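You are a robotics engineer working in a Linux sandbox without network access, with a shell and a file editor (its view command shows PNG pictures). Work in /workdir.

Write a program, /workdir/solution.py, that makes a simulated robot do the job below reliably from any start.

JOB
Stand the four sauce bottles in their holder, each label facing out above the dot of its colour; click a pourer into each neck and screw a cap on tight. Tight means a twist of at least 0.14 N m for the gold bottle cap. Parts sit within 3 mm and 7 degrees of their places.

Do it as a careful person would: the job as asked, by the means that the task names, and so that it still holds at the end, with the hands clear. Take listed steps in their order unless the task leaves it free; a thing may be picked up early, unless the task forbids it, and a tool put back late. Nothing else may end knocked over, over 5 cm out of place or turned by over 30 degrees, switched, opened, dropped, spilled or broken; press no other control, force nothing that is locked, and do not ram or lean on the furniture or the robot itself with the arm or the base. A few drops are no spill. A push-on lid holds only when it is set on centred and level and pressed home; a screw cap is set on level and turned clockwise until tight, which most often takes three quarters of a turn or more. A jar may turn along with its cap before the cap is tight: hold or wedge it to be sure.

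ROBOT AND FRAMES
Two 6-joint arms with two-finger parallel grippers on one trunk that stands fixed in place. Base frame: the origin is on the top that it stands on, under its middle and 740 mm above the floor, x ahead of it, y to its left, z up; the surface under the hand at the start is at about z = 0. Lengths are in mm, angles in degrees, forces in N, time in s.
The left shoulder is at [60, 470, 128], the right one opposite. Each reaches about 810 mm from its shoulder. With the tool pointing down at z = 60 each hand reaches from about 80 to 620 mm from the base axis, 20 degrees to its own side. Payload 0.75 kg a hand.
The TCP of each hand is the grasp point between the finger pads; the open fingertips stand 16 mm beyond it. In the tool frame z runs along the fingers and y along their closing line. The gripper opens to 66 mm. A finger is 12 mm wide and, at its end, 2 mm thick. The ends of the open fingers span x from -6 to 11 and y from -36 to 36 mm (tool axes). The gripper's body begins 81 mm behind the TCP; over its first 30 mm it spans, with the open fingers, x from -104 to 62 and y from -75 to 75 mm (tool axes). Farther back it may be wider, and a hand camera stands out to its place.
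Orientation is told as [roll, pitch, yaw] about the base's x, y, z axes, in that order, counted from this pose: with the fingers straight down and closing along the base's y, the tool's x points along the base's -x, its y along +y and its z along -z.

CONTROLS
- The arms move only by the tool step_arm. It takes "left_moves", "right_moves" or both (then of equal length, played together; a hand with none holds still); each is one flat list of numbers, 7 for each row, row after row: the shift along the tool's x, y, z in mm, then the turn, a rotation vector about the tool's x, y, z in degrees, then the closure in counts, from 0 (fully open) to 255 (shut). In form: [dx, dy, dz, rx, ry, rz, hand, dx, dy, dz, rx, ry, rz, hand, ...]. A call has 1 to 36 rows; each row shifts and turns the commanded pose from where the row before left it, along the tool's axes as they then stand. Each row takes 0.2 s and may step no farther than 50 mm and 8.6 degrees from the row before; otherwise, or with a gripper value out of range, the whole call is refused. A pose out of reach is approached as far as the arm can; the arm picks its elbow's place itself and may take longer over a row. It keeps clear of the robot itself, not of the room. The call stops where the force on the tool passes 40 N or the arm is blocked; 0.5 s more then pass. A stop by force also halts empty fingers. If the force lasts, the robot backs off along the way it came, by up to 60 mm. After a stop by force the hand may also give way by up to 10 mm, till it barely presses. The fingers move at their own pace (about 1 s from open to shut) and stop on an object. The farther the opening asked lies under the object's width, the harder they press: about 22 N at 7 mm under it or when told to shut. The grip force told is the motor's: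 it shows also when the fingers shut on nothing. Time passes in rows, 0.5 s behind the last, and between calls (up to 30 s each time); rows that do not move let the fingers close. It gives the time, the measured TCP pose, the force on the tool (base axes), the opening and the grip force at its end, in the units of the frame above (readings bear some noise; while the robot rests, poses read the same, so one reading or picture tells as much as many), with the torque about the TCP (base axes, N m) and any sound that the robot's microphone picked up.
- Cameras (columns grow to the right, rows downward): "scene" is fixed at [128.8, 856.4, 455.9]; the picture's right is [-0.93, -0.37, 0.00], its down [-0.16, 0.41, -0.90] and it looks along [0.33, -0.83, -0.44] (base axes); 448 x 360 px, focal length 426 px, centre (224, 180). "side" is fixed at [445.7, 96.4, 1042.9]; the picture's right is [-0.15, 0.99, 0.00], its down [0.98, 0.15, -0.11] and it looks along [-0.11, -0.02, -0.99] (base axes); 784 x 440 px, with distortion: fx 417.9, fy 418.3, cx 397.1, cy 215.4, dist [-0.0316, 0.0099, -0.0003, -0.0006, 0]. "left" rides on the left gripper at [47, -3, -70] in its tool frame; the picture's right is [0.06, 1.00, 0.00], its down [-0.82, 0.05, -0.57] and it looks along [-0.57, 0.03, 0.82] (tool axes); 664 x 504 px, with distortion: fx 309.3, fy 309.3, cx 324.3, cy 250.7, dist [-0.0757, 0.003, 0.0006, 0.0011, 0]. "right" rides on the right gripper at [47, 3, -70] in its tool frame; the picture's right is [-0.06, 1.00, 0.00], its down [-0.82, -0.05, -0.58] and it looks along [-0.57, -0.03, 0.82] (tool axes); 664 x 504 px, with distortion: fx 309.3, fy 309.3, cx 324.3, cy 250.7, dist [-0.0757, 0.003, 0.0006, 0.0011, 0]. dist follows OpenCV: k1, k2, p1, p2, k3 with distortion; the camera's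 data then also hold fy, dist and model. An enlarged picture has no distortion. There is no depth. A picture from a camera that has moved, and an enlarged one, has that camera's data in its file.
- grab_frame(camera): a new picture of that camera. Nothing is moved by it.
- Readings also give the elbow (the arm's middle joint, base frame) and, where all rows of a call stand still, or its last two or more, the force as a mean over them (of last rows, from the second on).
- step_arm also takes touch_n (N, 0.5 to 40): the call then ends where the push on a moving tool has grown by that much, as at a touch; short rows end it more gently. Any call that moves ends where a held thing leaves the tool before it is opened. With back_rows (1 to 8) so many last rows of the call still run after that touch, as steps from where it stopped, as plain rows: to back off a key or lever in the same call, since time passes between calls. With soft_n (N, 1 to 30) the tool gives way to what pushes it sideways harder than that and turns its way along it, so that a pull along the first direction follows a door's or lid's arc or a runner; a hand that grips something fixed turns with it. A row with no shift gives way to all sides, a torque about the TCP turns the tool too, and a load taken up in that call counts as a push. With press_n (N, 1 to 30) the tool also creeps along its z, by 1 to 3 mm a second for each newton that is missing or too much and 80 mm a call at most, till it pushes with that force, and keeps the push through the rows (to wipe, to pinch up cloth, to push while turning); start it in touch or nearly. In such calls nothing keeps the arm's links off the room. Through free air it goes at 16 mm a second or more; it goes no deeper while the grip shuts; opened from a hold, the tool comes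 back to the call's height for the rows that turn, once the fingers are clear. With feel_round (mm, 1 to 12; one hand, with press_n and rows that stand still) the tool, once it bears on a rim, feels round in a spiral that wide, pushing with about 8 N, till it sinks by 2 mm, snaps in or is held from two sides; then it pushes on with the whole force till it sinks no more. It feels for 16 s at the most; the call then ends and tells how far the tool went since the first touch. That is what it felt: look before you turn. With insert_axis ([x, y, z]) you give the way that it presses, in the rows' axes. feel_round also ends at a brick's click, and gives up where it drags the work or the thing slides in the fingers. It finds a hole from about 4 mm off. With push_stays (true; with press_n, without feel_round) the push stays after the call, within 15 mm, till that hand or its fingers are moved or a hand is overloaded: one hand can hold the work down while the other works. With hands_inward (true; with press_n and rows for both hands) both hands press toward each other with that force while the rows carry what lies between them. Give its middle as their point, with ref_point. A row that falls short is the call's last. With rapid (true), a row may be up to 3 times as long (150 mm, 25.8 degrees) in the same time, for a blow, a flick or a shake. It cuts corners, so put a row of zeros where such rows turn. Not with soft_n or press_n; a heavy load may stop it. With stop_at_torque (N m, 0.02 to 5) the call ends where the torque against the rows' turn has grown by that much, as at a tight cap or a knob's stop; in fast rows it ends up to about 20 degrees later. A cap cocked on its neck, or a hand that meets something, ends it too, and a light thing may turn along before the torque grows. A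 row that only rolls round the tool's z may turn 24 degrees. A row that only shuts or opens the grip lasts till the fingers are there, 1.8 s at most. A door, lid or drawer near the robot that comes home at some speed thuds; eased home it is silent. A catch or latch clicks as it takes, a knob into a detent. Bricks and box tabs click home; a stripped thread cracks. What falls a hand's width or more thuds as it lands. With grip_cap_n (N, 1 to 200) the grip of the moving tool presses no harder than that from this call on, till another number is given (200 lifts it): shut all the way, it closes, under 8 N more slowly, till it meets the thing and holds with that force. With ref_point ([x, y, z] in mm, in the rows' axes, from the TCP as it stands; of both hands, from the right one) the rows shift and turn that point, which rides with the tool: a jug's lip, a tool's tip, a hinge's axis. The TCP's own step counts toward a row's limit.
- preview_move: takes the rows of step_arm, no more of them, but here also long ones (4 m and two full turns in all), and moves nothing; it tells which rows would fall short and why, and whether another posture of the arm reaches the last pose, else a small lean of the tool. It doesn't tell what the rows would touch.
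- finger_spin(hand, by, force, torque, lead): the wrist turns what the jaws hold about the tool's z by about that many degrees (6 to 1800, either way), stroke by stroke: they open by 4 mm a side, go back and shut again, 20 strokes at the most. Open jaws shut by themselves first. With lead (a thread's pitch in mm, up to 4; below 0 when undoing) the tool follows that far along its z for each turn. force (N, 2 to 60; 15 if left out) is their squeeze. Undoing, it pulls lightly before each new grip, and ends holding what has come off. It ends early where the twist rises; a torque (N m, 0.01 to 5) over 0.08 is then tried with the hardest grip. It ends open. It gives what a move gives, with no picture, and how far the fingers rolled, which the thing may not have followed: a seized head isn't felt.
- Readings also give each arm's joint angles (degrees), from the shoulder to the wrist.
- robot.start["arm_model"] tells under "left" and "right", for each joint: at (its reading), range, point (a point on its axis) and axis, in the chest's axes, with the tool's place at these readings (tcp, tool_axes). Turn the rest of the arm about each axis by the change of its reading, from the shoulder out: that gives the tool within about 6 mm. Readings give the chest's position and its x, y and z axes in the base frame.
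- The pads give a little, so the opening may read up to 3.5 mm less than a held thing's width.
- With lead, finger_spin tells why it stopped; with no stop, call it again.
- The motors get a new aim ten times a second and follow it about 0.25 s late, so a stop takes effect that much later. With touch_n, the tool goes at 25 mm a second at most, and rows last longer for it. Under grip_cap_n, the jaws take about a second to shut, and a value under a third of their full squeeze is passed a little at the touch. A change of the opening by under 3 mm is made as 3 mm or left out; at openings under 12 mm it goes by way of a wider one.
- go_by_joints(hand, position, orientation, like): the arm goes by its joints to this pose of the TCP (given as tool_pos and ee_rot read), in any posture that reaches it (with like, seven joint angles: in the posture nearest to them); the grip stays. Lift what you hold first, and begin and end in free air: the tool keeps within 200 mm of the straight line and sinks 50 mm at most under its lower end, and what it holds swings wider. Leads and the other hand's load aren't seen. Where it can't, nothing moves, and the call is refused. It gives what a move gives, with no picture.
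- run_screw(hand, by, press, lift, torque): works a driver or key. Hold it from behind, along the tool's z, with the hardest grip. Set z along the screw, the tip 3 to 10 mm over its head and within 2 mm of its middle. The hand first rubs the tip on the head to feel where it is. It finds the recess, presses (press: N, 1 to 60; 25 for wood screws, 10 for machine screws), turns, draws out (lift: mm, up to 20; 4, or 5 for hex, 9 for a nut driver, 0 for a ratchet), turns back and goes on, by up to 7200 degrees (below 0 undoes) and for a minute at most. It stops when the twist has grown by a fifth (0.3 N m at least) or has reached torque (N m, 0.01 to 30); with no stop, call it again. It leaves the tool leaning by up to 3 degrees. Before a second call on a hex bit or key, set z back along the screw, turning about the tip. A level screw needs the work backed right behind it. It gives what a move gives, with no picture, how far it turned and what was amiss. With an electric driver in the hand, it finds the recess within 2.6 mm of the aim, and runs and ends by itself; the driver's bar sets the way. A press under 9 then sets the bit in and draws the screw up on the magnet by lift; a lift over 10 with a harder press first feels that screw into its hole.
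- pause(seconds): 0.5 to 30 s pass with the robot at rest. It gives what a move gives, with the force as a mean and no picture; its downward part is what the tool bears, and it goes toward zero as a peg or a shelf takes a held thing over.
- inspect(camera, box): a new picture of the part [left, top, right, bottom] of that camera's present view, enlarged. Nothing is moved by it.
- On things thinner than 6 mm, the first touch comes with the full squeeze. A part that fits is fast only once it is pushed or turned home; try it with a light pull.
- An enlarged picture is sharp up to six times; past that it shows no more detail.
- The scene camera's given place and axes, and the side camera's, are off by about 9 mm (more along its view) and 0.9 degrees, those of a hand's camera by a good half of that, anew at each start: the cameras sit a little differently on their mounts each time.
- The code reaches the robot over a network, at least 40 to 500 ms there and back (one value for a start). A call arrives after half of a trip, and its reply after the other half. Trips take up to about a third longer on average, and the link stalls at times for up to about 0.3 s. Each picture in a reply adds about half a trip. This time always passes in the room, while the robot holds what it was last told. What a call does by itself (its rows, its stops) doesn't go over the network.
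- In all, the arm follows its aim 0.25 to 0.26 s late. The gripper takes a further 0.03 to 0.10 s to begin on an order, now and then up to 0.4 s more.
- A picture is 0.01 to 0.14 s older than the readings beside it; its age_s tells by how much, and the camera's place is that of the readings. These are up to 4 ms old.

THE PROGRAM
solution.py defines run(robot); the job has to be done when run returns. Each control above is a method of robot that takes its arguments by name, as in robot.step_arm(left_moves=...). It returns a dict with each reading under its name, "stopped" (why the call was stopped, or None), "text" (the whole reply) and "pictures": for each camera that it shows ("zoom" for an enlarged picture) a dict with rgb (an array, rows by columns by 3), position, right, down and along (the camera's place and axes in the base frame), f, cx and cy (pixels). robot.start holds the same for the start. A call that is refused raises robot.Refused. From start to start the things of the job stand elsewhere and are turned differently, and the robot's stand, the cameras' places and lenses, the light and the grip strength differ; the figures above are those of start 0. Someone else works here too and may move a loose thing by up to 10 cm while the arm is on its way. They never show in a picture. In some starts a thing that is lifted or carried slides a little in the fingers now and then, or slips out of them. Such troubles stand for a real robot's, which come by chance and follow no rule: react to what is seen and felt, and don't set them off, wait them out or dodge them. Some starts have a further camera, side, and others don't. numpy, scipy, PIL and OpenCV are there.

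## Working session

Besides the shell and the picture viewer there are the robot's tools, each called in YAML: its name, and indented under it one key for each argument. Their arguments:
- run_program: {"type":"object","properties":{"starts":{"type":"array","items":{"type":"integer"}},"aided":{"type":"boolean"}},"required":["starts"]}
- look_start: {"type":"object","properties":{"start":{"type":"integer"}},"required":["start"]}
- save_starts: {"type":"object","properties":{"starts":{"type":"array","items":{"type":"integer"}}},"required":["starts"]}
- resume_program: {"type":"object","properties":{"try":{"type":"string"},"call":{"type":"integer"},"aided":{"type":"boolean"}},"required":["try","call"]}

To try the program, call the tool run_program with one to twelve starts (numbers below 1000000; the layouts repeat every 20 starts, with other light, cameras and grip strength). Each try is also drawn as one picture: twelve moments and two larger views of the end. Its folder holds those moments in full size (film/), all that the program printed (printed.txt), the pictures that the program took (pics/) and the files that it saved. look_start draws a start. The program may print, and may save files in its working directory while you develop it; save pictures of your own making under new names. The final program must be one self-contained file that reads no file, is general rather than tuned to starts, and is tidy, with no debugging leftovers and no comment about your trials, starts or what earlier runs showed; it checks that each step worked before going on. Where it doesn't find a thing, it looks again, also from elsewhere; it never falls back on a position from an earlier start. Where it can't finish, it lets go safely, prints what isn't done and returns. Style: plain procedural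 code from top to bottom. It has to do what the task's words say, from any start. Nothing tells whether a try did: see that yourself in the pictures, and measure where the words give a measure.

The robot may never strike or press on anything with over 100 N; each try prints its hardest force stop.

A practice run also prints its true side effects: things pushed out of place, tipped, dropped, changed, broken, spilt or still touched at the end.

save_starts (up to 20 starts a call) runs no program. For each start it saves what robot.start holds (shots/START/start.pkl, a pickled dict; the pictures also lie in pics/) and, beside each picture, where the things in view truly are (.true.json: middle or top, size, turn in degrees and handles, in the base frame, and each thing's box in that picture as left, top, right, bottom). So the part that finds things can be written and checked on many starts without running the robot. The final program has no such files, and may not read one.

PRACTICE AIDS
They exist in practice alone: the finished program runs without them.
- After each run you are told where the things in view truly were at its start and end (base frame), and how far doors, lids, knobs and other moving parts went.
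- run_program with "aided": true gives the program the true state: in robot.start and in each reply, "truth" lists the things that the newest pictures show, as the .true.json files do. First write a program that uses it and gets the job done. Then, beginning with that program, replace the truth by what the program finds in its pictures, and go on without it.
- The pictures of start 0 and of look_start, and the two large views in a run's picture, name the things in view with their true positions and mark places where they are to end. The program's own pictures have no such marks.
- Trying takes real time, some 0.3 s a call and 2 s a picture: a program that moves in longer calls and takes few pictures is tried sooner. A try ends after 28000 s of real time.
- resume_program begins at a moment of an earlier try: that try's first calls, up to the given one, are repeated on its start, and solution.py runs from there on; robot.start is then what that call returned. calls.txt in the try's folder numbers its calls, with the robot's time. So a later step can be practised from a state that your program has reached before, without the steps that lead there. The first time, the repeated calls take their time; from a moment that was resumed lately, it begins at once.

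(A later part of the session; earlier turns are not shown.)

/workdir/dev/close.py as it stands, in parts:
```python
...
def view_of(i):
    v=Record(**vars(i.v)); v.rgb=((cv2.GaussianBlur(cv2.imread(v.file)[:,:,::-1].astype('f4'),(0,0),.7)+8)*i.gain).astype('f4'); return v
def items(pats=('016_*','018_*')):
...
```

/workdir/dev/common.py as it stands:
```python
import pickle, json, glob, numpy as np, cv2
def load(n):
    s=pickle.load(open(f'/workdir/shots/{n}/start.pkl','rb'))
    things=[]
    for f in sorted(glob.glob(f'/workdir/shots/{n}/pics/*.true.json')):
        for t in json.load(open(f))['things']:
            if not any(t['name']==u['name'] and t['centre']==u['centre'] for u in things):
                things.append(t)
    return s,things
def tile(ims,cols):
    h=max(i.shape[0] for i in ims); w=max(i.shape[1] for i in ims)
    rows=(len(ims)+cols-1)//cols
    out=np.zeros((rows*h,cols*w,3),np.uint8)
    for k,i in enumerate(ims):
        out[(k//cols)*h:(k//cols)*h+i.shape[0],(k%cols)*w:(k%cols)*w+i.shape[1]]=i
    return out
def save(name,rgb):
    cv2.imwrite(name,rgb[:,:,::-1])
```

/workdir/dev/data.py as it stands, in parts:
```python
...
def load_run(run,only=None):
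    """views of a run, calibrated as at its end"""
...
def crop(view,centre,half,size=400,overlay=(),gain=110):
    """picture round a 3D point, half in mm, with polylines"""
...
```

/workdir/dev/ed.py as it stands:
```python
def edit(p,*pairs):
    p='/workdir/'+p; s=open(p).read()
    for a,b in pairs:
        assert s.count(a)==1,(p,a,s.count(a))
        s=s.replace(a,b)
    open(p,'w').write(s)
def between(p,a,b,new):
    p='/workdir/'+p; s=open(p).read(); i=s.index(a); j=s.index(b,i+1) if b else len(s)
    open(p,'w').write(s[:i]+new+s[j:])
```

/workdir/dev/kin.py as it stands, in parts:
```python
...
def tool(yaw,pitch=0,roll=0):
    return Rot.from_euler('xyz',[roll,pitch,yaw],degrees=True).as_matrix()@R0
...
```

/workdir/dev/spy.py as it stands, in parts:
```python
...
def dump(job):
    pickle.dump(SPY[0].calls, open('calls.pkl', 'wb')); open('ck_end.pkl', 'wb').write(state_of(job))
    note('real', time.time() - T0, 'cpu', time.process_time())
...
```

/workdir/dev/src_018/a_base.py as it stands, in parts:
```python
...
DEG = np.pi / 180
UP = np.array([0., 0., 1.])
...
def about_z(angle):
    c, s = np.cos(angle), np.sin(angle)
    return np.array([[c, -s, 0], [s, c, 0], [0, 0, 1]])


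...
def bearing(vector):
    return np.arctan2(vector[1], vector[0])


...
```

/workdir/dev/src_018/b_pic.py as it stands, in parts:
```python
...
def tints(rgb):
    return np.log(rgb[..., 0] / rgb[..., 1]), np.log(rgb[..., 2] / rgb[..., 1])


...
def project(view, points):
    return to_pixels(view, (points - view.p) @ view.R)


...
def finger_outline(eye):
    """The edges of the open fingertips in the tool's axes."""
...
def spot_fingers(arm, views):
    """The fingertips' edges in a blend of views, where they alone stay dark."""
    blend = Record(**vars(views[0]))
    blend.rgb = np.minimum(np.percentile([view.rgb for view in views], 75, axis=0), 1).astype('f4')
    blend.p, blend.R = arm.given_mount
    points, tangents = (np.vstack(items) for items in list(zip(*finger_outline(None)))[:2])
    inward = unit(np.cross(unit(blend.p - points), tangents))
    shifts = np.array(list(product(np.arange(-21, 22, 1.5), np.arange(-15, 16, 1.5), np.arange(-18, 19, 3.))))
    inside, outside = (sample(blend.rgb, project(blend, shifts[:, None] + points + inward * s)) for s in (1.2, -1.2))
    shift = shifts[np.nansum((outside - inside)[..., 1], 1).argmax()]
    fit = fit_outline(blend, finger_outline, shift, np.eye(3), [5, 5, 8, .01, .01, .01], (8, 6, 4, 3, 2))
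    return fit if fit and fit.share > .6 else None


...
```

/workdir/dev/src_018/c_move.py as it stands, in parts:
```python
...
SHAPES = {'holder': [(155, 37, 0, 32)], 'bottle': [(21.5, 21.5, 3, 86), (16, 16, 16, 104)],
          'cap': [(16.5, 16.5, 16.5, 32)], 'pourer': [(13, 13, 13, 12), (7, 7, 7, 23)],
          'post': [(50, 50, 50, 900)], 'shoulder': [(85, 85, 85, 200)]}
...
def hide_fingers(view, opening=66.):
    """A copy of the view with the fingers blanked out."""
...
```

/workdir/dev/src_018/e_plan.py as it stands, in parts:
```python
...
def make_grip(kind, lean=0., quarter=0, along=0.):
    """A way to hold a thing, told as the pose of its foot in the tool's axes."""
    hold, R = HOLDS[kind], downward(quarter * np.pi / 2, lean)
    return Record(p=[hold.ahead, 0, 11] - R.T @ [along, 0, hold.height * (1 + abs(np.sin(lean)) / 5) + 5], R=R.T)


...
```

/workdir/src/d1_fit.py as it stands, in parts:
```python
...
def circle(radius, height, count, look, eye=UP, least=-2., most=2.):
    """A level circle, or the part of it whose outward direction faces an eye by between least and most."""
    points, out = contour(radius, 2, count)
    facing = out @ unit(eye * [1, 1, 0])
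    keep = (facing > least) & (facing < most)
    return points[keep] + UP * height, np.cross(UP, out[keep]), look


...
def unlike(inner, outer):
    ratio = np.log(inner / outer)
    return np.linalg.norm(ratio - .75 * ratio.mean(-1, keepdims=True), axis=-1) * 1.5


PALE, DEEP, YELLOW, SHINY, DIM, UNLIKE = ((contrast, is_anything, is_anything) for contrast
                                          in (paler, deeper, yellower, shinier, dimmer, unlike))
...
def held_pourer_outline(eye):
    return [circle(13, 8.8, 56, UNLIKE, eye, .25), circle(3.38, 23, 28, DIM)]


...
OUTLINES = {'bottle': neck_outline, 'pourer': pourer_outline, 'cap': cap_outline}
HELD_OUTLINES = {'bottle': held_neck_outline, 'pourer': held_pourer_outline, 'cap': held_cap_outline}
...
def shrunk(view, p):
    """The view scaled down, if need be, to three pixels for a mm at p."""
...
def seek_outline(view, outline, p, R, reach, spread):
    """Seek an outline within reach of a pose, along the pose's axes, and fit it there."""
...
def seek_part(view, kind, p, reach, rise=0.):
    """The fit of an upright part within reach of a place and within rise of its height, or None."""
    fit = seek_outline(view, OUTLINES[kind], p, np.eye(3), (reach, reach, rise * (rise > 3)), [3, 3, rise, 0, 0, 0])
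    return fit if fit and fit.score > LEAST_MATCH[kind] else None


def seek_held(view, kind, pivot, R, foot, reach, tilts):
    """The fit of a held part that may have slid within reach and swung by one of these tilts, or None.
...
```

View /workdir/view/a.png

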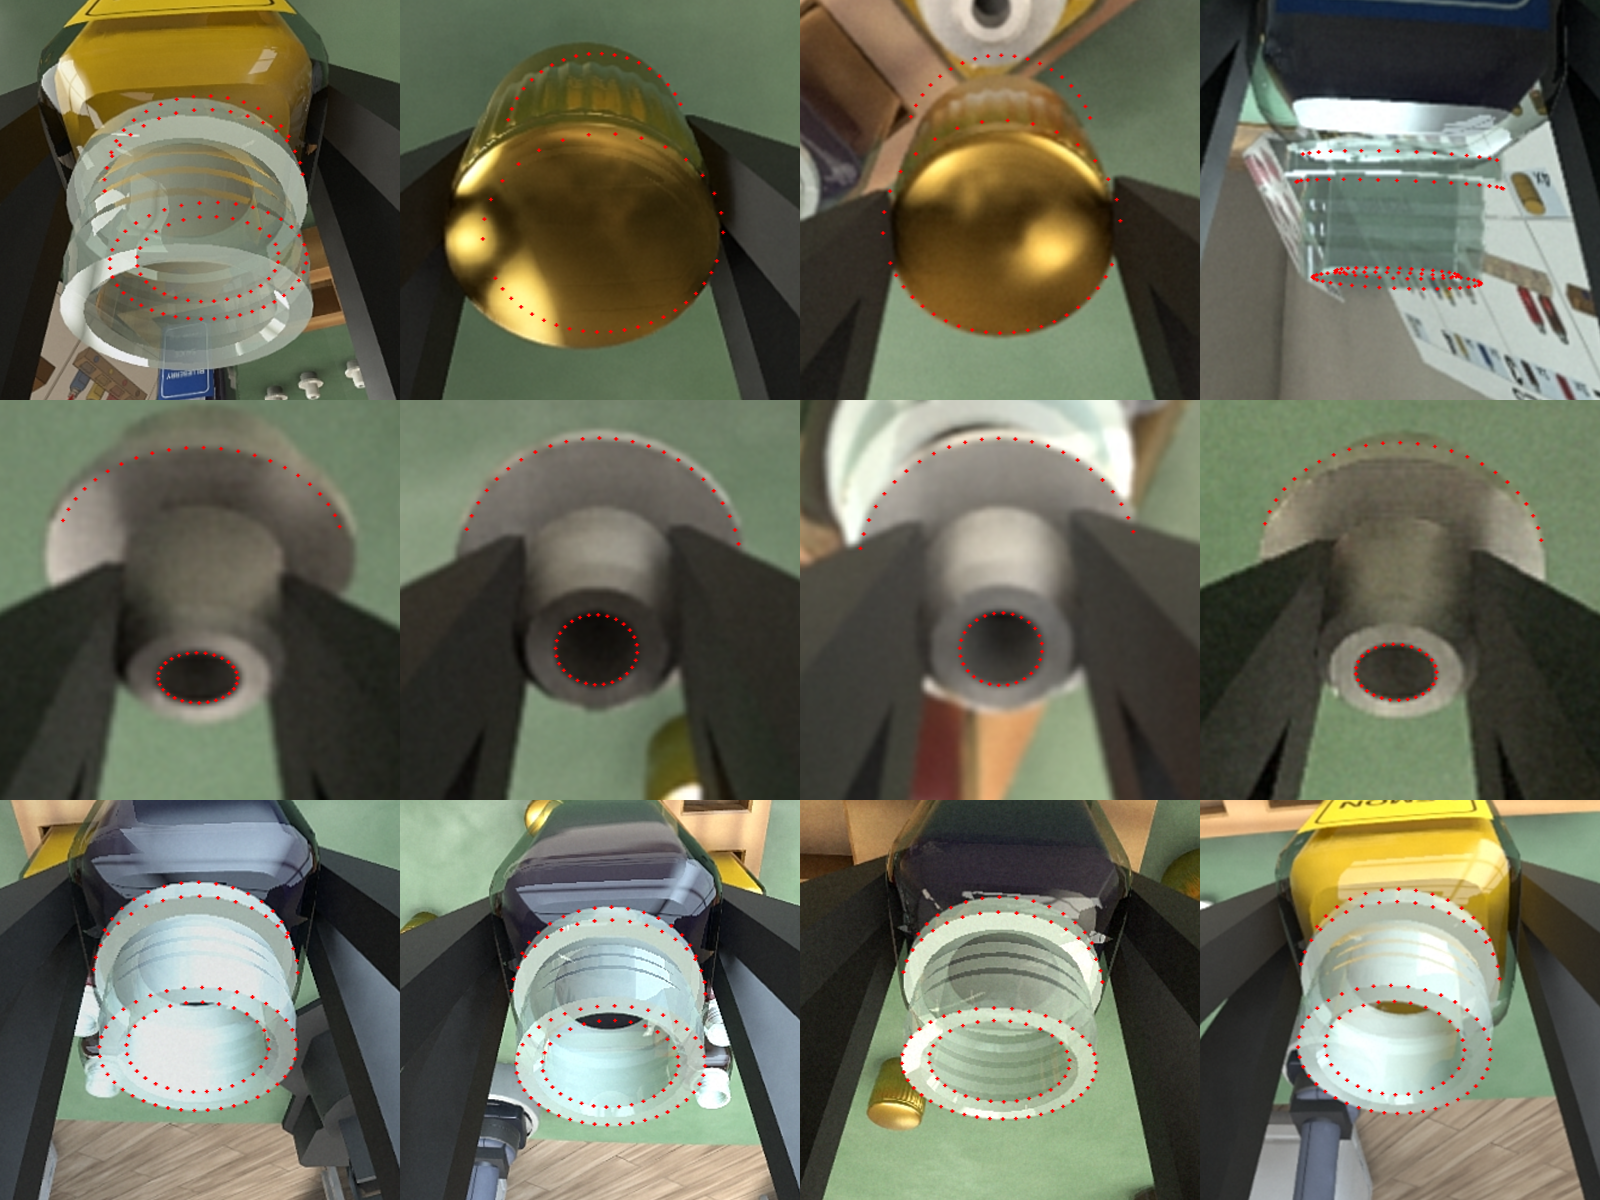

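```bash
cd /workdir && cat > /tmp/g4.py <<'E'
exec(open('/workdir/dev/data.py').read())
ims=[]
for run in sys.argv[1:]:
    job,V=load_run(run,only=range(0,46))
    for arm in job.arms:
        views=[v for v in V if v.arm is arm and not v.zoom]
        fit=spot_fingers(arm,views)
        print(run,arm.name,len(views),'mount',arm.mount[0]-arm.given_mount[0],fit and (fit.p,round(fit.share,2)),flush=True)
        pickle.dump((arm,np.minimum(np.percentile([v.rgb for v in views],75,axis=0),1).astype('f2'),Record(**{k:x for k,x in vars(views[0]).items() if k not in ('rgb','truth')})),open(f'/tmp/blend_{run}_{arm.name}.pkl','wb'))
E
(python3 /tmp/g4.py $(ls runs | grep ^016) > /tmp/o1 & python3 /tmp/g4.py $(ls runs | grep ^018) > /tmp/o2; wait; cat /tmp/o1 /tmp/o2)
```

```text
016_start0 left 10 mount [  7.96  -2.91 -12.09] (array([-7.72,  3.33, 12.48]), np.float64(1.0))
016_start0 right 10 mount [ 0.57  3.69 -1.71] (array([-0.73, -3.73,  1.57]), np.float64(1.0))
016_start1 left 10 mount [-0.24  3.67 -2.2 ] (array([ 0.2 , -2.88,  2.12]), np.float64(1.0))
016_start1 right 10 mount [-7.82 -1.57  2.51] (array([ 7.57,  2.44, -2.56]), np.float64(1.0))
016_start13 left 10 mount [-5.16  3.84  9.27] (array([ 5.11, -3.95, -9.33]), np.float64(1.0))
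016_start13 right 10 mount [  6.31   1.12 -10.13] (array([-6.74, -1.96,  9.64]), np.float64(1.0))
016_start16 left 10 mount [0.03 2.82 4.37] (array([-0.11, -2.76, -4.37]), np.float64(1.0))
016_start16 right 10 mount [-8.15  5.26  7.98] (array([ 8.06, -5.48, -8.08]), np.float64(1.0))
016_start17 left 10 mount [-4.71 -3.63  5.68] (array([ 4.19,  2.94, -5.79]), np.float64(0.96))
016_start17 right 10 mount [ 0.72  0.59 -4.87] (array([ 1.79,  2.45, -4.23]), np.float64(0.81))
016_start2 left 10 mount [-1.39  2.43  3.  ] (array([ 1.66, -2.64, -2.57]), np.float64(1.0))
016_start2 right 10 mount [-6.26 -1.71  9.74] (array([ 6.03,  1.28, -9.91]), np.float64(0.98))
016_start3 left 9 mount [ 0.81 -3.76  2.19] (array([-0.97,  3.12, -2.4 ]), np.float64(1.0))
016_start3 right 10 mount [-1.52  4.1  -3.89] (array([ 1.4 , -4.04,  3.93]), np.float64(1.0))
016_start4 left 9 mount [-2.05 -0.27 -0.42] (array([ 2.15, -0.43,  0.55]), np.float64(1.0))
016_start4 right 10 mount [-9.32 -3.54  5.49] (array([ 9.4 ,  3.67, -5.48]), np.float64(1.0))
016_start5 left 9 mount [ 1.87  5.75 -4.8 ] (array([-2.28, -6.22,  4.38]), np.float64(1.0))
016_start5 right 10 mount [-6.65  1.9  -0.88] (array([ 6.35, -0.9 ,  0.84]), np.float64(1.0))
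016_start6 left 10 mount [-2.56 -2.16 -5.58] (array([2.44, 2.37, 5.56]), np.float64(1.0))
016_start6 right 10 mount [-0.49 -1.69 -2.15] (array([0.13, 1.83, 2.23]), np.float64(1.0))
016_start7 left 10 mount [ 6.    0.74 -7.4 ] (array([-6.26, -2.22,  7.25]), np.float64(0.98))
016_start7 right 10 mount [-5.71 -1.23  2.88] (array([ 6.  ,  1.51, -2.68]), np.float64(0.98))
016_start8 left 10 mount [-1.21 -4.79 -2.74] (array([1.02, 4.73, 2.6 ]), np.float64(1.0))
016_start8 right 10 mount [ 1.41 -3.15  6.69] (array([-1.58,  3.06, -7.03]), np.float64(1.0))
018_start10 left 10 mount [ 2.12  0.02 -9.56] (array([-2.3 ,  0.44,  9.71]), np.float64(1.0))
018_start10 right 10 mount [ 5.76 -0.42 -7.92] (array([-5.78,  1.04,  7.92]), np.float64(1.0))
018_start11 left 9 mount [ 6.16  1.55 -9.88] (array([-5.76, -2.32, 10.22]), np.float64(1.0))
018_start11 right 10 mount [-1.79 -1.01 -1.55] (array([1.37, 1.39, 1.35]), np.float64(1.0))
018_start12 left 10 mount [-1.59  0.03 -2.88] (array([1.42, 0.53, 2.71]), np.float64(0.96))
018_start12 right 10 mount [-1.1  -1.73  9.39] (array([ 1.13,  1.89, -9.53]), np.float64(1.0))
018_start14 left 10 mount [ 0.29  6.85 -4.18] (array([ 1.53, -4.12, -5.28]), np.float64(0.72))
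018_start14 right 10 mount [-8.93 -6.37 14.76] (array([  8.69,   3.87, -15.56]), np.float64(0.76))
018_start15 left 10 mount [-6.63  4.16 -3.46] (array([ 7.  , -3.74,  3.72]), np.float64(0.96))
018_start15 right 10 mount [-0.46 -1.97 -1.46] (array([0.25, 0.82, 1.65]), np.float64(1.0))
018_start18 left 9 mount [  1.17  -2.41 -12.17] (array([-2.17,  1.7 , 12.21]), np.float64(1.0))
018_start18 right 10 mount [ 4.78 -1.26 -5.32] (array([-5.52,  1.35,  4.84]), np.float64(0.98))
018_start19 left 9 mount [-0.71 -1.17 -0.35] (array([0.73, 1.35, 0.33]), np.float64(1.0))
018_start19 right 10 mount [ 0.38 -3.3  -1.37] (array([-0.68,  3.27,  1.19]), np.float64(1.0))
018_start24 left 9 mount [  5.66  -3.87 -12.05] (array([-5.45,  3.61, 12.25]), np.float64(1.0))
018_start24 right 10 mount [-0.12  2.34  3.45] (array([-0.52, -1.5 , -3.91]), np.float64(1.0))
018_start26 left 10 mount [-2.85  3.    2.72] (array([ 2.55, -2.76, -2.86]), np.float64(0.87))
018_start26 right 10 mount [ -4.35  -0.67 -11.36] (array([7.22, 3.54, 0.78]), np.float64(0.83))
018_start36 left 10 mount [-1.06  2.25  1.24] (array([ 0.73, -2.03, -1.51]), np.float64(1.0))
018_start36 right 10 mount [-3.69  0.06  3.91] (array([ 3.27, -0.  , -4.04]), np.float64(0.98))
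018_start37 left 10 mount [0.95 2.77 1.  ] (array([-0.55, -1.98, -0.75]), np.float64(0.94))
018_start37 right 10 mount [-3.36 -0.78 -2.84] (array([ 6.2 ,  3.39, -7.06]), np.float64(0.7))
018_start9 left 10 mount [-1.84 -3.2   1.21] (array([ 1.34,  3.4 , -1.34]), np.float64(1.0))
018_start9 right 10 mount [-1.1   3.72 -6.58] (array([ 1.25, -4.11,  6.68]), np.float64(1.0))
```

```bash
cd /workdir && cat > /tmp/g5.py <<'E'
exec(open('/workdir/dev/data.py').read())
ims=[]
for run,name in (('016_start17','right'),('018_start14','left'),('018_start14','right'),('018_start26','right'),('018_start37','right'),('018_start36','left')):
    arm,b,v=pickle.load(open(f'/tmp/blend_{run}_{name}.pkl','rb')); v.rgb=b.astype('f4')
    fit=spot_fingers(arm,[v]); im=np.clip(v.rgb*230,0,255).astype('u1')[120:400]; im=cv2.resize(im,None,fx=1.4,fy=1.4)
    pts=np.vstack([a for a,_,_ in finger_outline(None)])
    for u in project(fit.view,fit.p+pts@fit.R.T): cv2.circle(im,(int(u[0]*1.4),int((u[1]-120)*1.4)),1,(255,0,0),-1)
    ims.append(im); print(run,name,fit.p,fit.share)
save('/workdir/view/a.png',tile(ims,2))
E
python3 /tmp/g5.py
```

```text
016_start17 right [ 1.8   2.45 -4.24] 0.7962962962962963
018_start14 left [ 1.55 -4.11 -5.31] 0.7222222222222222
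018_start14 right [  8.7    3.87 -15.56] 0.7592592592592593
018_start26 right [7.22 3.54 0.78] 0.8333333333333334
018_start37 right [ 6.2   3.39 -7.07] 0.7037037037037037
018_start36 left [ 0.73 -2.03 -1.51] 1.0
```

View /workdir/view/a.png

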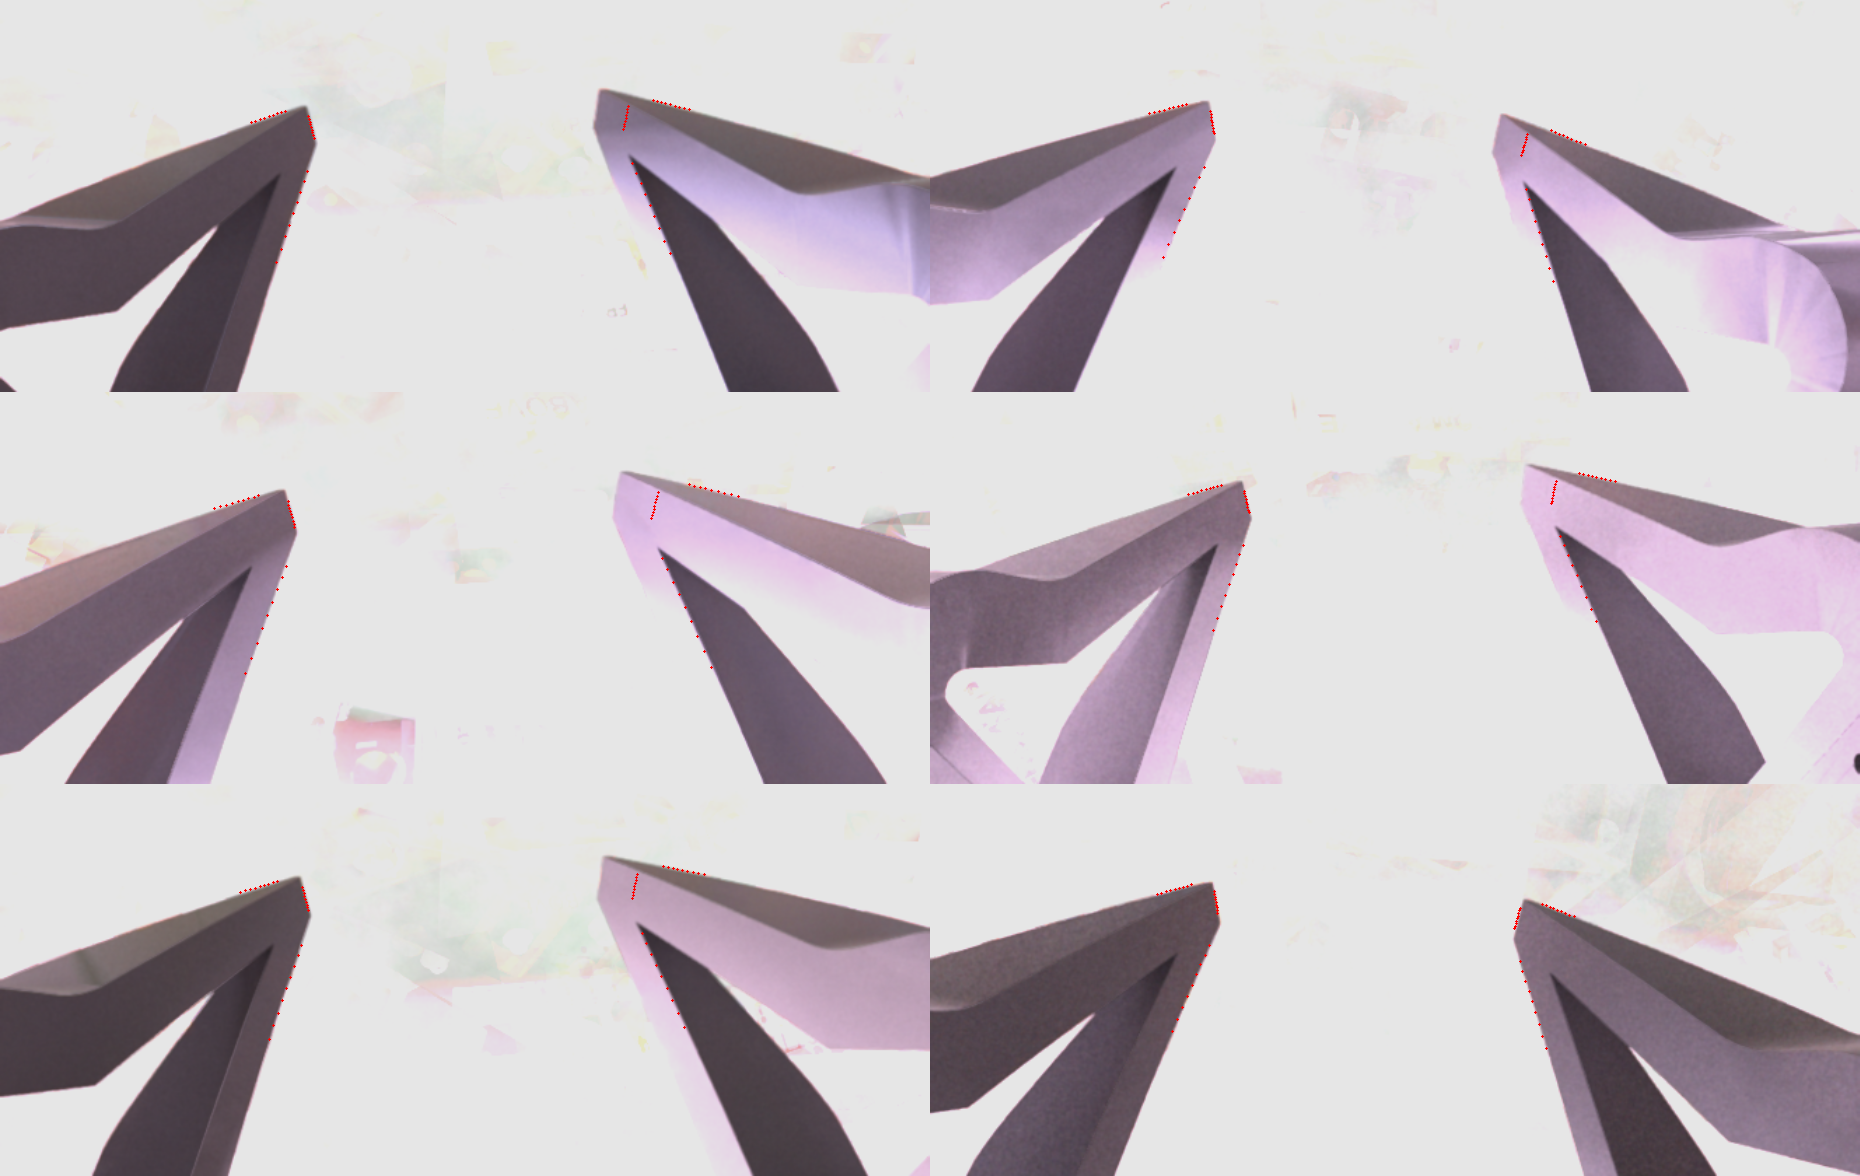

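```bash
cd /workdir && cat > /tmp/e2.py <<'E'
exec(open('/workdir/dev/ed.py').read())
edit('src/b_pic.py',('''    """The fingertips' edges in a blend of views, where they alone stay dark."""
    blend = Record(**vars(views[0]))
    blend.rgb = np.minimum(np.percentile([view.rgb for view in views], 75, axis=0), 1).astype('f4')
''','''    """The fingertips' edges in a blend of views, where they alone never show the table's green."""
    blend, green = Record(**vars(views[0])), np.exp(arm.table) * [-.5, 1, -.5]
    shade = np.percentile([np.clip(view.rgb @ green / green.sum(), 0, 1.2) for view in views], 70, axis=0)
    blend.rgb = np.dstack([shade] * 3).astype('f4')
'''))
E
python3 /tmp/e2.py; cat > /tmp/g4.py <<'E'
exec(open('/workdir/dev/data.py').read())
ims=[]
for run in sys.argv[1:]:
    job,V=load_run(run,only=range(0,46))
    for arm in job.arms:
        views=[v for v in V if v.arm is arm and not v.zoom]
        fit=spot_fingers(arm,views)
        print(run,arm.name,'table',arm.table,'mount+fit',fit and (arm.mount[0]-arm.given_mount[0]+fit.p,fit.p,round(float(fit.share),2)),flush=True)
        if fit: pickle.dump((fit.view.rgb[...,1].astype('f2'),project(fit.view,fit.p+np.vstack([a for a,_,_ in finger_outline(None)])@fit.R.T)),open(f'/tmp/blend2_{run}_{arm.name}.pkl','wb'))
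E
(python3 /tmp/g4.py $(ls runs | grep ^016) > /tmp/o1 & python3 /tmp/g4.py $(ls runs | grep ^018) > /tmp/o2; wait; cat /tmp/o1 /tmp/o2 | sed 's/array//g')
```

```text
016_start0 left table [-0.27  0.   -0.14] mount+fit (([0.24, 0.55, 0.47]), ([-7.71,  3.46, 12.55]), 1.0)
016_start0 right table [-0.2   0.   -0.19] mount+fit (([-0.14, -0.06, -0.2 ]), ([-0.71, -3.75,  1.51]), 1.0)
016_start1 left table [-0.14  0.   -0.24] mount+fit (([-0.12,  0.94,  0.22]), ([ 0.12, -2.74,  2.42]), 1.0)
016_start1 right table [-0.08  0.   -0.3 ] mount+fit (([-0.26,  0.71,  0.12]), ([ 7.56,  2.29, -2.39]), 1.0)
016_start13 left table [-0.12  0.   -0.22] mount+fit (([-0.06, -0.14, -0.1 ]), ([ 5.1 , -3.97, -9.36]), 1.0)
016_start13 right table [-0.12  0.   -0.22] mount+fit (([-0.45, -0.87, -0.5 ]), ([-6.76, -1.99,  9.64]), 1.0)
016_start16 left table [-0.18  0.   -0.21] mount+fit (([-0.1 ,  0.18,  0.01]), ([-0.13, -2.64, -4.36]), 0.94)
016_start16 right table [-0.21  0.   -0.17] mount+fit (([-0.05, -0.15,  0.06]), ([ 8.1 , -5.41, -7.92]), 1.0)
016_start17 left table [-0.13  0.   -0.19] mount+fit (([-0.58, -0.72,  0.07]), ([ 4.13,  2.91, -5.62]), 1.0)
016_start17 right table [-0.1   0.   -0.19] mount+fit (([-0.68, -0.42,  0.43]), ([-1.41, -1.  ,  5.3 ]), 1.0)
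016_start2 left table [-0.14  0.   -0.26] mount+fit (([ 0.25, -0.14,  0.45]), ([ 1.65, -2.57, -2.55]), 0.98)
016_start2 right table [-0.16  0.   -0.21] mount+fit (([-0.27, -0.59, -0.3 ]), ([  5.99,   1.12, -10.04]), 1.0)
016_start3 left table [-0.25  0.   -0.11] mount+fit (([-0.16, -0.72, -0.25]), ([-0.97,  3.04, -2.43]), 0.89)
016_start3 right table [-0.18  0.   -0.15] mount+fit (([-0.11, -0.  , -0.02]), ([ 1.41, -4.1 ,  3.87]), 1.0)
016_start4 left table [-0.15  0.   -0.21] mount+fit (([ 0.11, -0.69,  0.13]), ([ 2.16, -0.42,  0.55]), 1.0)
016_start4 right table [-0.17  0.   -0.19] mount+fit (([ 0.08,  0.14, -0.03]), ([ 9.39,  3.68, -5.52]), 0.98)
016_start5 left table [-0.23  0.   -0.15] mount+fit (([-0.5 , -0.4 , -0.21]), ([-2.37, -6.16,  4.59]), 1.0)
016_start5 right table [-0.11  0.   -0.23] mount+fit (([-0.34,  0.92, -0.02]), ([ 6.31, -0.98,  0.86]), 0.98)
016_start6 left table [-0.15  0.   -0.18] mount+fit (([-0.15,  0.28, -0.05]), ([2.41, 2.44, 5.53]), 1.0)
016_start6 right table [-0.17  0.   -0.17] mount+fit (([-0.43,  0.05,  0.14]), ([0.06, 1.74, 2.29]), 1.0)
016_start7 left table [-0.13  0.   -0.22] mount+fit (([-0.33, -1.34, -0.05]), ([-6.32, -2.08,  7.35]), 1.0)
016_start7 right table [-0.12  0.   -0.2 ] mount+fit (([0.3 , 0.16, 0.01]), ([ 6.01,  1.39, -2.87]), 1.0)
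016_start8 left table [-0.1   0.   -0.23] mount+fit (([-0.19,  0.17, -0.21]), ([1.02, 4.95, 2.53]), 0.91)
016_start8 right table [-0.19  0.   -0.16] mount+fit (([-0.18, -0.01, -0.08]), ([-1.59,  3.14, -6.78]), 0.91)
018_start10 left table [-0.17  0.   -0.19] mount+fit (([-0.04,  0.59, -0.23]), ([-2.16,  0.57,  9.34]), 1.0)
018_start10 right table [-0.16  0.   -0.19] mount+fit (([0.01, 0.56, 0.02]), ([-5.75,  0.97,  7.95]), 1.0)
018_start11 left table [-0.16  0.   -0.18] mount+fit (([ 0.33, -0.74,  0.42]), ([-5.83, -2.28, 10.31]), 1.0)
018_start11 right table [-0.13  0.   -0.2 ] mount+fit (([-0.43,  0.39,  0.01]), ([1.36, 1.4 , 1.55]), 1.0)
018_start12 left table [-0.12  0.   -0.18] mount+fit (([-0.19,  0.87,  0.08]), ([1.4 , 0.84, 2.96]), 0.89)
018_start12 right table [-0.11  0.   -0.18] mount+fit (([ 0.09,  0.38, -0.17]), ([ 1.2 ,  2.11, -9.56]), 0.83)
018_start14 left table [-0.18  0.   -0.25] mount+fit (([-1.5 , -0.5 ,  0.05]), ([-1.79, -7.35,  4.23]), 1.0)
018_start14 right table [-0.17  0.   -0.25] mount+fit (([-3.09, -6.27,  8.56]), ([ 5.83,  0.1 , -6.19]), 1.0)
018_start15 left table [-0.14  0.   -0.18] mount+fit (([0.37, 0.53, 0.08]), ([ 7.  , -3.63,  3.55]), 0.96)
018_start15 right table [-0.18  0.   -0.15] mount+fit (([-0.25, -1.33,  0.26]), ([0.21, 0.65, 1.72]), 0.98)
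018_start18 left table [-0.2   0.   -0.17] mount+fit (([-0.97, -0.67, -0.02]), ([-2.14,  1.74, 12.14]), 1.0)
018_start18 right table [-0.19  0.   -0.18] mount+fit (([-0.82, -0.01, -0.33]), ([-5.6 ,  1.25,  4.99]), 1.0)
018_start19 left table [-0.18  0.   -0.16] mount+fit (([0.  , 0.24, 0.02]), ([0.71, 1.41, 0.38]), 0.94)
018_start19 right table [-0.11  0.   -0.18] mount+fit (([-0.32, -0.15, -0.23]), ([-0.7 ,  3.15,  1.13]), 1.0)
018_start24 left table [-0.13  0.   -0.19] mount+fit (([ 0.14, -0.13,  0.19]), ([-5.52,  3.74, 12.24]), 0.98)
018_start24 right table [-0.13  0.   -0.2 ] mount+fit (([-0.64,  0.72, -0.47]), ([-0.51, -1.63, -3.92]), 1.0)
018_start26 left table [-0.15  0.   -0.2 ] mount+fit (([-0.2 ,  0.32, -0.23]), ([ 2.64, -2.68, -2.94]), 0.98)
018_start26 right table [-0.16  0.   -0.17] mount+fit (([-0.37, -0.57, -0.13]), ([ 3.98,  0.1 , 11.24]), 1.0)
018_start36 left table [-0.17  0.   -0.15] mount+fit (([-0.33,  0.17, -0.16]), ([ 0.74, -2.08, -1.39]), 0.98)
018_start36 right table [-0.2   0.   -0.13] mount+fit (([-0.44, -0.06,  0.1 ]), ([ 3.25, -0.12, -3.8 ]), 1.0)
018_start37 left table [-0.15  0.   -0.19] mount+fit (([0.39, 0.76, 0.46]), ([-0.56, -2.01, -0.54]), 1.0)
018_start37 right table [-0.14  0.   -0.19] mount+fit (([-0.3 , -0.93,  0.16]), ([ 3.06, -0.15,  3.01]), 1.0)
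018_start9 left table [-0.17  0.   -0.16] mount+fit (([-0.56,  0.25,  0.09]), ([ 1.28,  3.45, -1.12]), 1.0)
018_start9 right table [-0.18  0.   -0.13] mount+fit (([ 0.08, -0.35,  0.17]), ([ 1.18, -4.08,  6.75]), 0.98)
```

```bash
cd /workdir && cat > /tmp/g6.py <<'E'
exec(open('/workdir/dev/close.py').read())
I=[i for i in items() if i.what=='hand' and i.kind=='pourer' and i.run!='018_start14']
PAD=np.array([3.,0,11])
def mk(w):
    def unlike(inner, outer):
        ratio = np.log(inner / outer)
        return np.linalg.norm(ratio - w * ratio.mean(-1, keepdims=True), axis=-1) * 1.5
    return (unlike,is_anything,is_anything)
VAR={'now':lambda eye:[circle(13, 8.8, 56, mk(.75), eye, .25), circle(3.38, 23, 28, DIM)],
 'w.9':lambda eye:[circle(13, 8.8, 56, mk(.9), eye, .15), circle(3.38, 23, 28, DIM)],
 'w1':lambda eye:[circle(13, 8.8, 56, mk(1), eye, .15), circle(3.38, 23, 28, DIM)],
 'w.9 ring':lambda eye:[circle(13, 8.8, 56, mk(.9), eye, .15), circle(3.38, 23, 28, DIM),circle(5.48,23,28,mk(.5),eye,most=.1)],
 'w.9 red':lambda eye:[circle(13, 8.8, 56, (lambda a,b:tints(a)[0]-tints(b)[0],is_anything,is_anything), eye, .15), circle(3.38, 23, 28, DIM)],
}
out={k:[] for k in VAR}
for i in I[int(sys.argv[1])::2]:
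    v=view_of(i); p,R=i.tool
    g=min((make_grip('pourer',s*i.lean*DEG) for s in (1,-1)),key=lambda g:-(R@g.R)[2,2]); axes=R@g.R; foot=g.R.T@(g.p-PAD)
    for k in VAR:
        HELD_OUTLINES['pourer']=VAR[k]
        f=seek_held(v,'pourer',p+R@PAD,axes,foot,(4,1,5),[0.])
        out[k].append((f.score,*((f.p+f.R@foot-i.true)@about_z(bearing(R[:,0]))),i.lean,i.cnt) if f else (0,9,9,9,i.lean,i.cnt))
pickle.dump(out,open('/tmp/o%s.pkl'%sys.argv[1],'wb'))
E
(python3 /tmp/g6.py 0 & python3 /tmp/g6.py 1; wait); python3 -c "
import pickle,numpy as np
np.set_printoptions(precision=2,suppress=True)
a,b=[pickle.load(open('/tmp/o%d.pkl'%k,'rb')) for k in (0,1)]
for k in a:
    x=np.array(a[k]+b[k])
    for name,s in (('first',(x[:,4]==0)&(x[:,5]==0)),('second',(x[:,4]==0)&(x[:,5]>0)),('lean',x[:,4]>0)):
        y=x[s]; print(k,name,len(y),np.percentile(y[:,0],[0,5,50]),np.median(y[:,1:4],0),y[:,1:4].std(0),np.percentile(y[:,3],[0,2,98,100]))
"
```

```text
now first 107 [0.78 0.88 0.96] [-0.27 -0.14  0.14] [0.92 0.98 0.93] [-3.69 -2.16  1.6   2.48]
now second 85 [0.69 0.76 0.86] [-0.31 -0.09 -0.19] [0.95 0.89 1.02] [-3.73 -3.02  1.56  2.79]
now lean 14 [0.79 0.8  0.92] [-1.12 -0.14  0.31] [2.3  0.94 1.59] [-2.9  -2.57  3.05  3.12]
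w.9 first 107 [0.74 0.77 0.89] [-0.16 -0.13  0.31] [0.9  0.98 0.85] [-2.37 -2.03  1.85  2.59]
w.9 second 85 [0.66 0.68 0.79] [-0.22 -0.13 -0.01] [0.92 0.88 0.85] [-2.9  -1.22  1.75  2.99]
w.9 lean 14 [0.72 0.74 0.81] [-0.79 -0.14  0.57] [1.83 0.93 1.38] [-1.62 -1.49  3.29  3.4 ]
w1 first 107 [0.67 0.73 0.82] [-0.06 -0.1   0.46] [0.9  0.98 0.86] [-2.26 -1.8   2.03  2.7 ]
w1 second 85 [0.55 0.63 0.71] [ 0.14 -0.15  0.62] [1.   0.87 1.06] [-3.34 -1.43  2.67  3.14]
w1 lean 14 [0.71 0.71 0.76] [-0.7  -0.13  0.89] [1.81 0.93 1.4 ] [-1.63 -1.51  3.63  3.9 ]
w.9 ring first 107 [0.72 0.8  0.89] [-0.04 -0.11  0.51] [0.9  0.98 0.94] [-2.13 -1.81  2.06  3.97]
w.9 ring second 85 [0.7  0.74 0.81] [-0.04 -0.11  0.39] [0.92 0.88 0.89] [-2.54 -1.17  2.12  3.64]
w.9 ring lean 14 [0.75 0.76 0.83] [-0.55 -0.11  0.94] [1.87 0.91 1.4 ] [-1.35 -1.24  3.42  3.63]
w.9 red first 107 [0.3  0.38 0.7 ] [-0.3  -0.13  0.29] [1.2  1.   1.53] [-4.42 -3.98  2.38  6.55]
w.9 red second 85 [0.41 0.43 0.55] [-0.06 -0.18  0.76] [1.54 0.87 2.49] [-5.83 -4.56  4.36  6.34]
w.9 red lean 14 [0.67 0.68 0.73] [-0.69 -0.14  0.9 ] [1.79 0.93 1.4 ] [-1.62 -1.42  3.7   3.95]
```

```bash
cd /workdir && cat > /tmp/e3.py <<'E'
exec(open('/workdir/dev/ed.py').read())
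edit('src/d1_fit.py',('ratio - .75 * ratio.mean','ratio - .9 * ratio.mean'),('circle(13, 8.8, 56, UNLIKE, eye, .25)','circle(13, 8.8, 56, UNLIKE, eye, .15)'),
('''    fit = seek_outline(view, OUTLINES[kind], p, np.eye(3),''','''    view = shrunk(view, p + UP * SHAPES[kind][-1][3])
    fit = seek_outline(view, OUTLINES[kind], p, np.eye(3),'''))
edit('src/b_pic.py',('fit and fit.share > .6 else','fit and fit.share > .7 else'))
E
python3 /tmp/e3.py; cat > /tmp/g7.py <<'E'
exec(open('/workdir/dev/close.py').read())
I=[i for i in items() if i.what=='locate']; out=[]
LEAST_MATCH={k:0 for k in LEAST_MATCH}
for i in I[int(sys.argv[1])::2]:
    v=view_of(i); v=hide_fingers(v,v.width) if i.true[2]<5 else v
    f=seek_part(v,i.kind,i.true+[2,-1,0],8,2.5 if np.linalg.norm(v.p-i.true)<200 else 0)
    out.append((i.kind,i.true[2]>5,f.score if f else 0,float(i.old),(f.p-i.true)@about_z(bearing(i.tool[1][:,0])) if f else np.zeros(3),(i.est-i.true)@about_z(bearing(i.tool[1][:,0])),i.run,i.n))
pickle.dump(out,open('/tmp/o%s.pkl'%sys.argv[1],'wb'))
E
(python3 /tmp/g7.py 0 & python3 /tmp/g7.py 1; wait); cat > /tmp/g8.py <<'E'
exec(open('/workdir/dev/close.py').read())
O=sum([pickle.load(open('/tmp/o%d.pkl'%k,'rb')) for k in (0,1)],[]); I={(i.run,i.n):i for i in items() if i.what=='locate'}; ims=[]
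for kind in OUTLINES:
    for seated in (False,True):
        S=sorted([o for o in O if o[0]==kind and o[1]==seated],key=lambda o:o[2]); E=np.array([o[4] for o in S]); F=np.array([o[5] for o in S])
        print(kind,seated,len(S),'new',np.percentile([o[2] for o in S],[0,2,50]),'old',np.percentile([o[3] for o in S],[0,2,50]),np.median(E,0),E.std(0),'old',np.median(F,0),F.std(0),[o[6:] for o in S[:3]])
        if seated and kind!='bottle':
            for o in S[:4]:
                i=I[o[6:]]; p=i.true+about_z(bearing(i.tool[1][:,0]))@o[4]; ims.append(crop(i.v,p+UP*12,30,400,[(p+a,(255,0,0)) for a,_,_ in OUTLINES[kind](i.v.p-p)]))
save('/workdir/view/a.png',tile(ims,4))
E
python3 /tmp/g8.py
```

```text
bottle False 279 new [0.55 0.71 0.94] old [0.54 0.69 0.93] [-0.23  0.06  0.  ] [1.66 1.72 0.55] old [0.16 0.02 0.  ] [1.64 1.74 0.99] [('016_start2', 115), ('016_start3', 93), ('016_start17', 167)]
bottle True 175 new [0.27 0.71 0.93] old [0.28 0.67 0.93] [-0.03 -0.1  -0.  ] [0.95 0.81 0.  ] old [ 0.12 -0.1  -0.16] [0.93 0.81 0.93] [('018_start15', 180), ('018_start14', 264), ('018_start14', 247)]
pourer False 256 new [0.88 0.96 1.  ] old [0.88 0.96 1.  ] [-0.3  -0.08 -0.  ] [1.68 1.32 0.83] old [-0.1  -0.09  0.  ] [1.68 1.32 0.92] [('016_start4', 309), ('018_start24', 305), ('018_start36', 337)]
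pourer True 163 new [0.5  0.61 0.96] old [0.5  0.62 0.96] [-0.11 -0.13 -0.11] [0.83 0.84 0.6 ] old [ 0.16 -0.13  0.61] [0.84 0.82 0.6 ] [('018_start14', 458), ('018_start14', 271), ('018_start14', 254)]
cap False 266 new [0.48 0.65 0.91] old [0.61 0.78 0.92] [-0.29  0.01  0.  ] [1.54 1.7  0.82] old [-0.33  0.03  0.  ] [1.57 1.73 0.89] [('016_start5', 333), ('016_start4', 500), ('018_start37', 428)]
cap True 333 new [0.56 0.59 0.78] old [0.58 0.61 0.8 ] [-0.31 -0.07 -0.44] [1.21 0.84 1.32] old [-0.09 -0.05 -0.2 ] [1.27 0.86 1.71] [('016_start0', 459), ('016_start0', 470), ('016_start0', 480)]/workdir/src/c_move.py:257: RuntimeWarning: invalid value encountered in cast
  corners = np.vstack([pixels + rim for rim in product((-5, 5), repeat=2)]).astype('i4')
/workdir/src/c_move.py:257: RuntimeWarning: invalid value encountered in cast
  corners = np.vstack([pixels + rim for rim in product((-5, 5), repeat=2)]).astype('i4')
```

View /workdir/view/a.png

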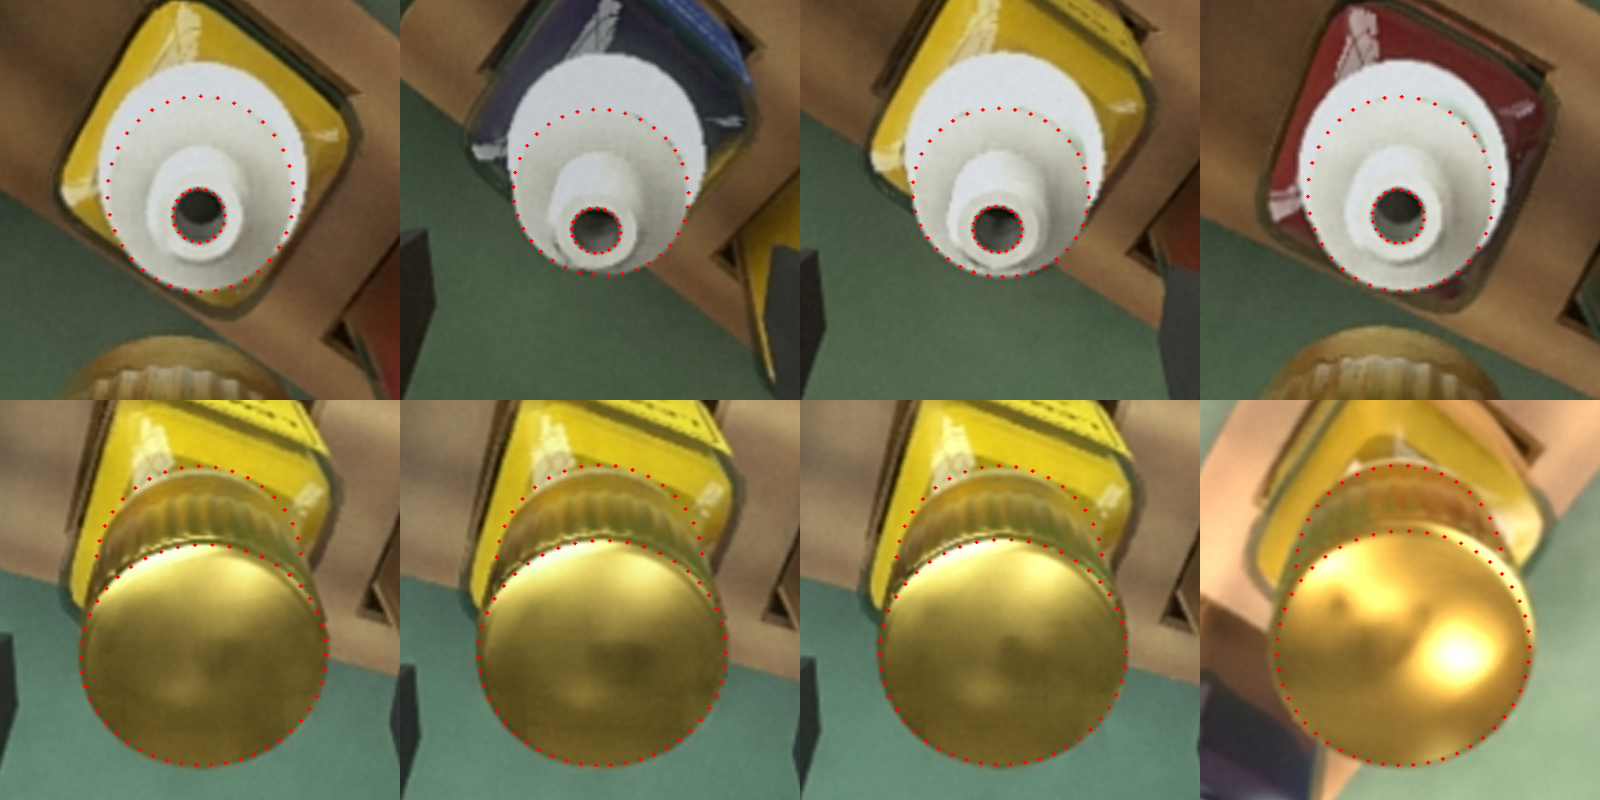

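```bash
cd /workdir && cat > /tmp/g8.py <<'E'
exec(open('/workdir/dev/close.py').read())
O=sum([pickle.load(open('/tmp/o%d.pkl'%k,'rb')) for k in (0,1)],[]); I={(i.run,i.n):i for i in items() if i.what=='locate'}; ims=[]
S=sorted([o for o in O if o[0]=='cap' and not o[1]],key=lambda o:o[2]-o[3])
for o in S[:8]:
    print(o)
    i=I[o[6:]]; p=i.true+about_z(bearing(i.tool[1][:,0]))@o[4]; v=hide_fingers(view_of(i),i.v.width); del v.file; v.rgb=np.nan_to_num(v.rgb)
    ims.append(crop(v,p+UP*12,30,400,[(p+a,(255,0,0)) for a,_,_ in OUTLINES['cap'](i.v.p-p)]+[(i.est+a,(0,0,255)) for a,_,_ in OUTLINES['cap'](i.v.p-p)]))
save('/workdir/view/a.png',tile(ims,4))
E
python3 /tmp/g8.py 2>&1 | grep -v -i "warn\|corners"
```

```text
('cap', np.False_, np.float32(0.6114031), 1.0, array([-1.46, -2.13,  0.  ]), array([-1.53, -2.09,  0.  ]), '016_start4', 500)
('cap', np.False_, np.float32(0.63053435), 1.0, array([-3.29,  1.36,  0.  ]), array([-3.28,  1.36,  0.  ]), '016_start4', 572)
('cap', np.False_, np.float32(0.63826334), 1.0, array([-3.12,  1.45,  0.  ]), array([-3.13,  1.46,  0.  ]), '016_start4', 642)
('cap', np.False_, np.float32(0.6614515), 1.0, array([-3.34,  1.19,  0.  ]), array([-3.36,  1.17,  0.  ]), '016_start4', 607)
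('cap', np.False_, np.float32(0.63284385), 0.97, array([-0.9 ,  0.28, -0.24]), array([-0.85,  0.44, -0.41]), '018_start12', 422)
('cap', np.False_, np.float32(0.626833), 0.95, array([-0.61, -1.71, -0.03]), array([-0.61, -1.72, -0.07]), '018_start37', 428)
('cap', np.False_, np.float32(0.6661048), 0.97, array([-2.12,  0.21,  0.76]), array([-2.11,  0.21,  0.8 ]), '016_start2', 384)
('cap', np.False_, np.float32(0.66444564), 0.95, array([-0.48, -2.69,  1.81]), array([-0.49, -2.67,  1.78]), '016_start2', 468)
```

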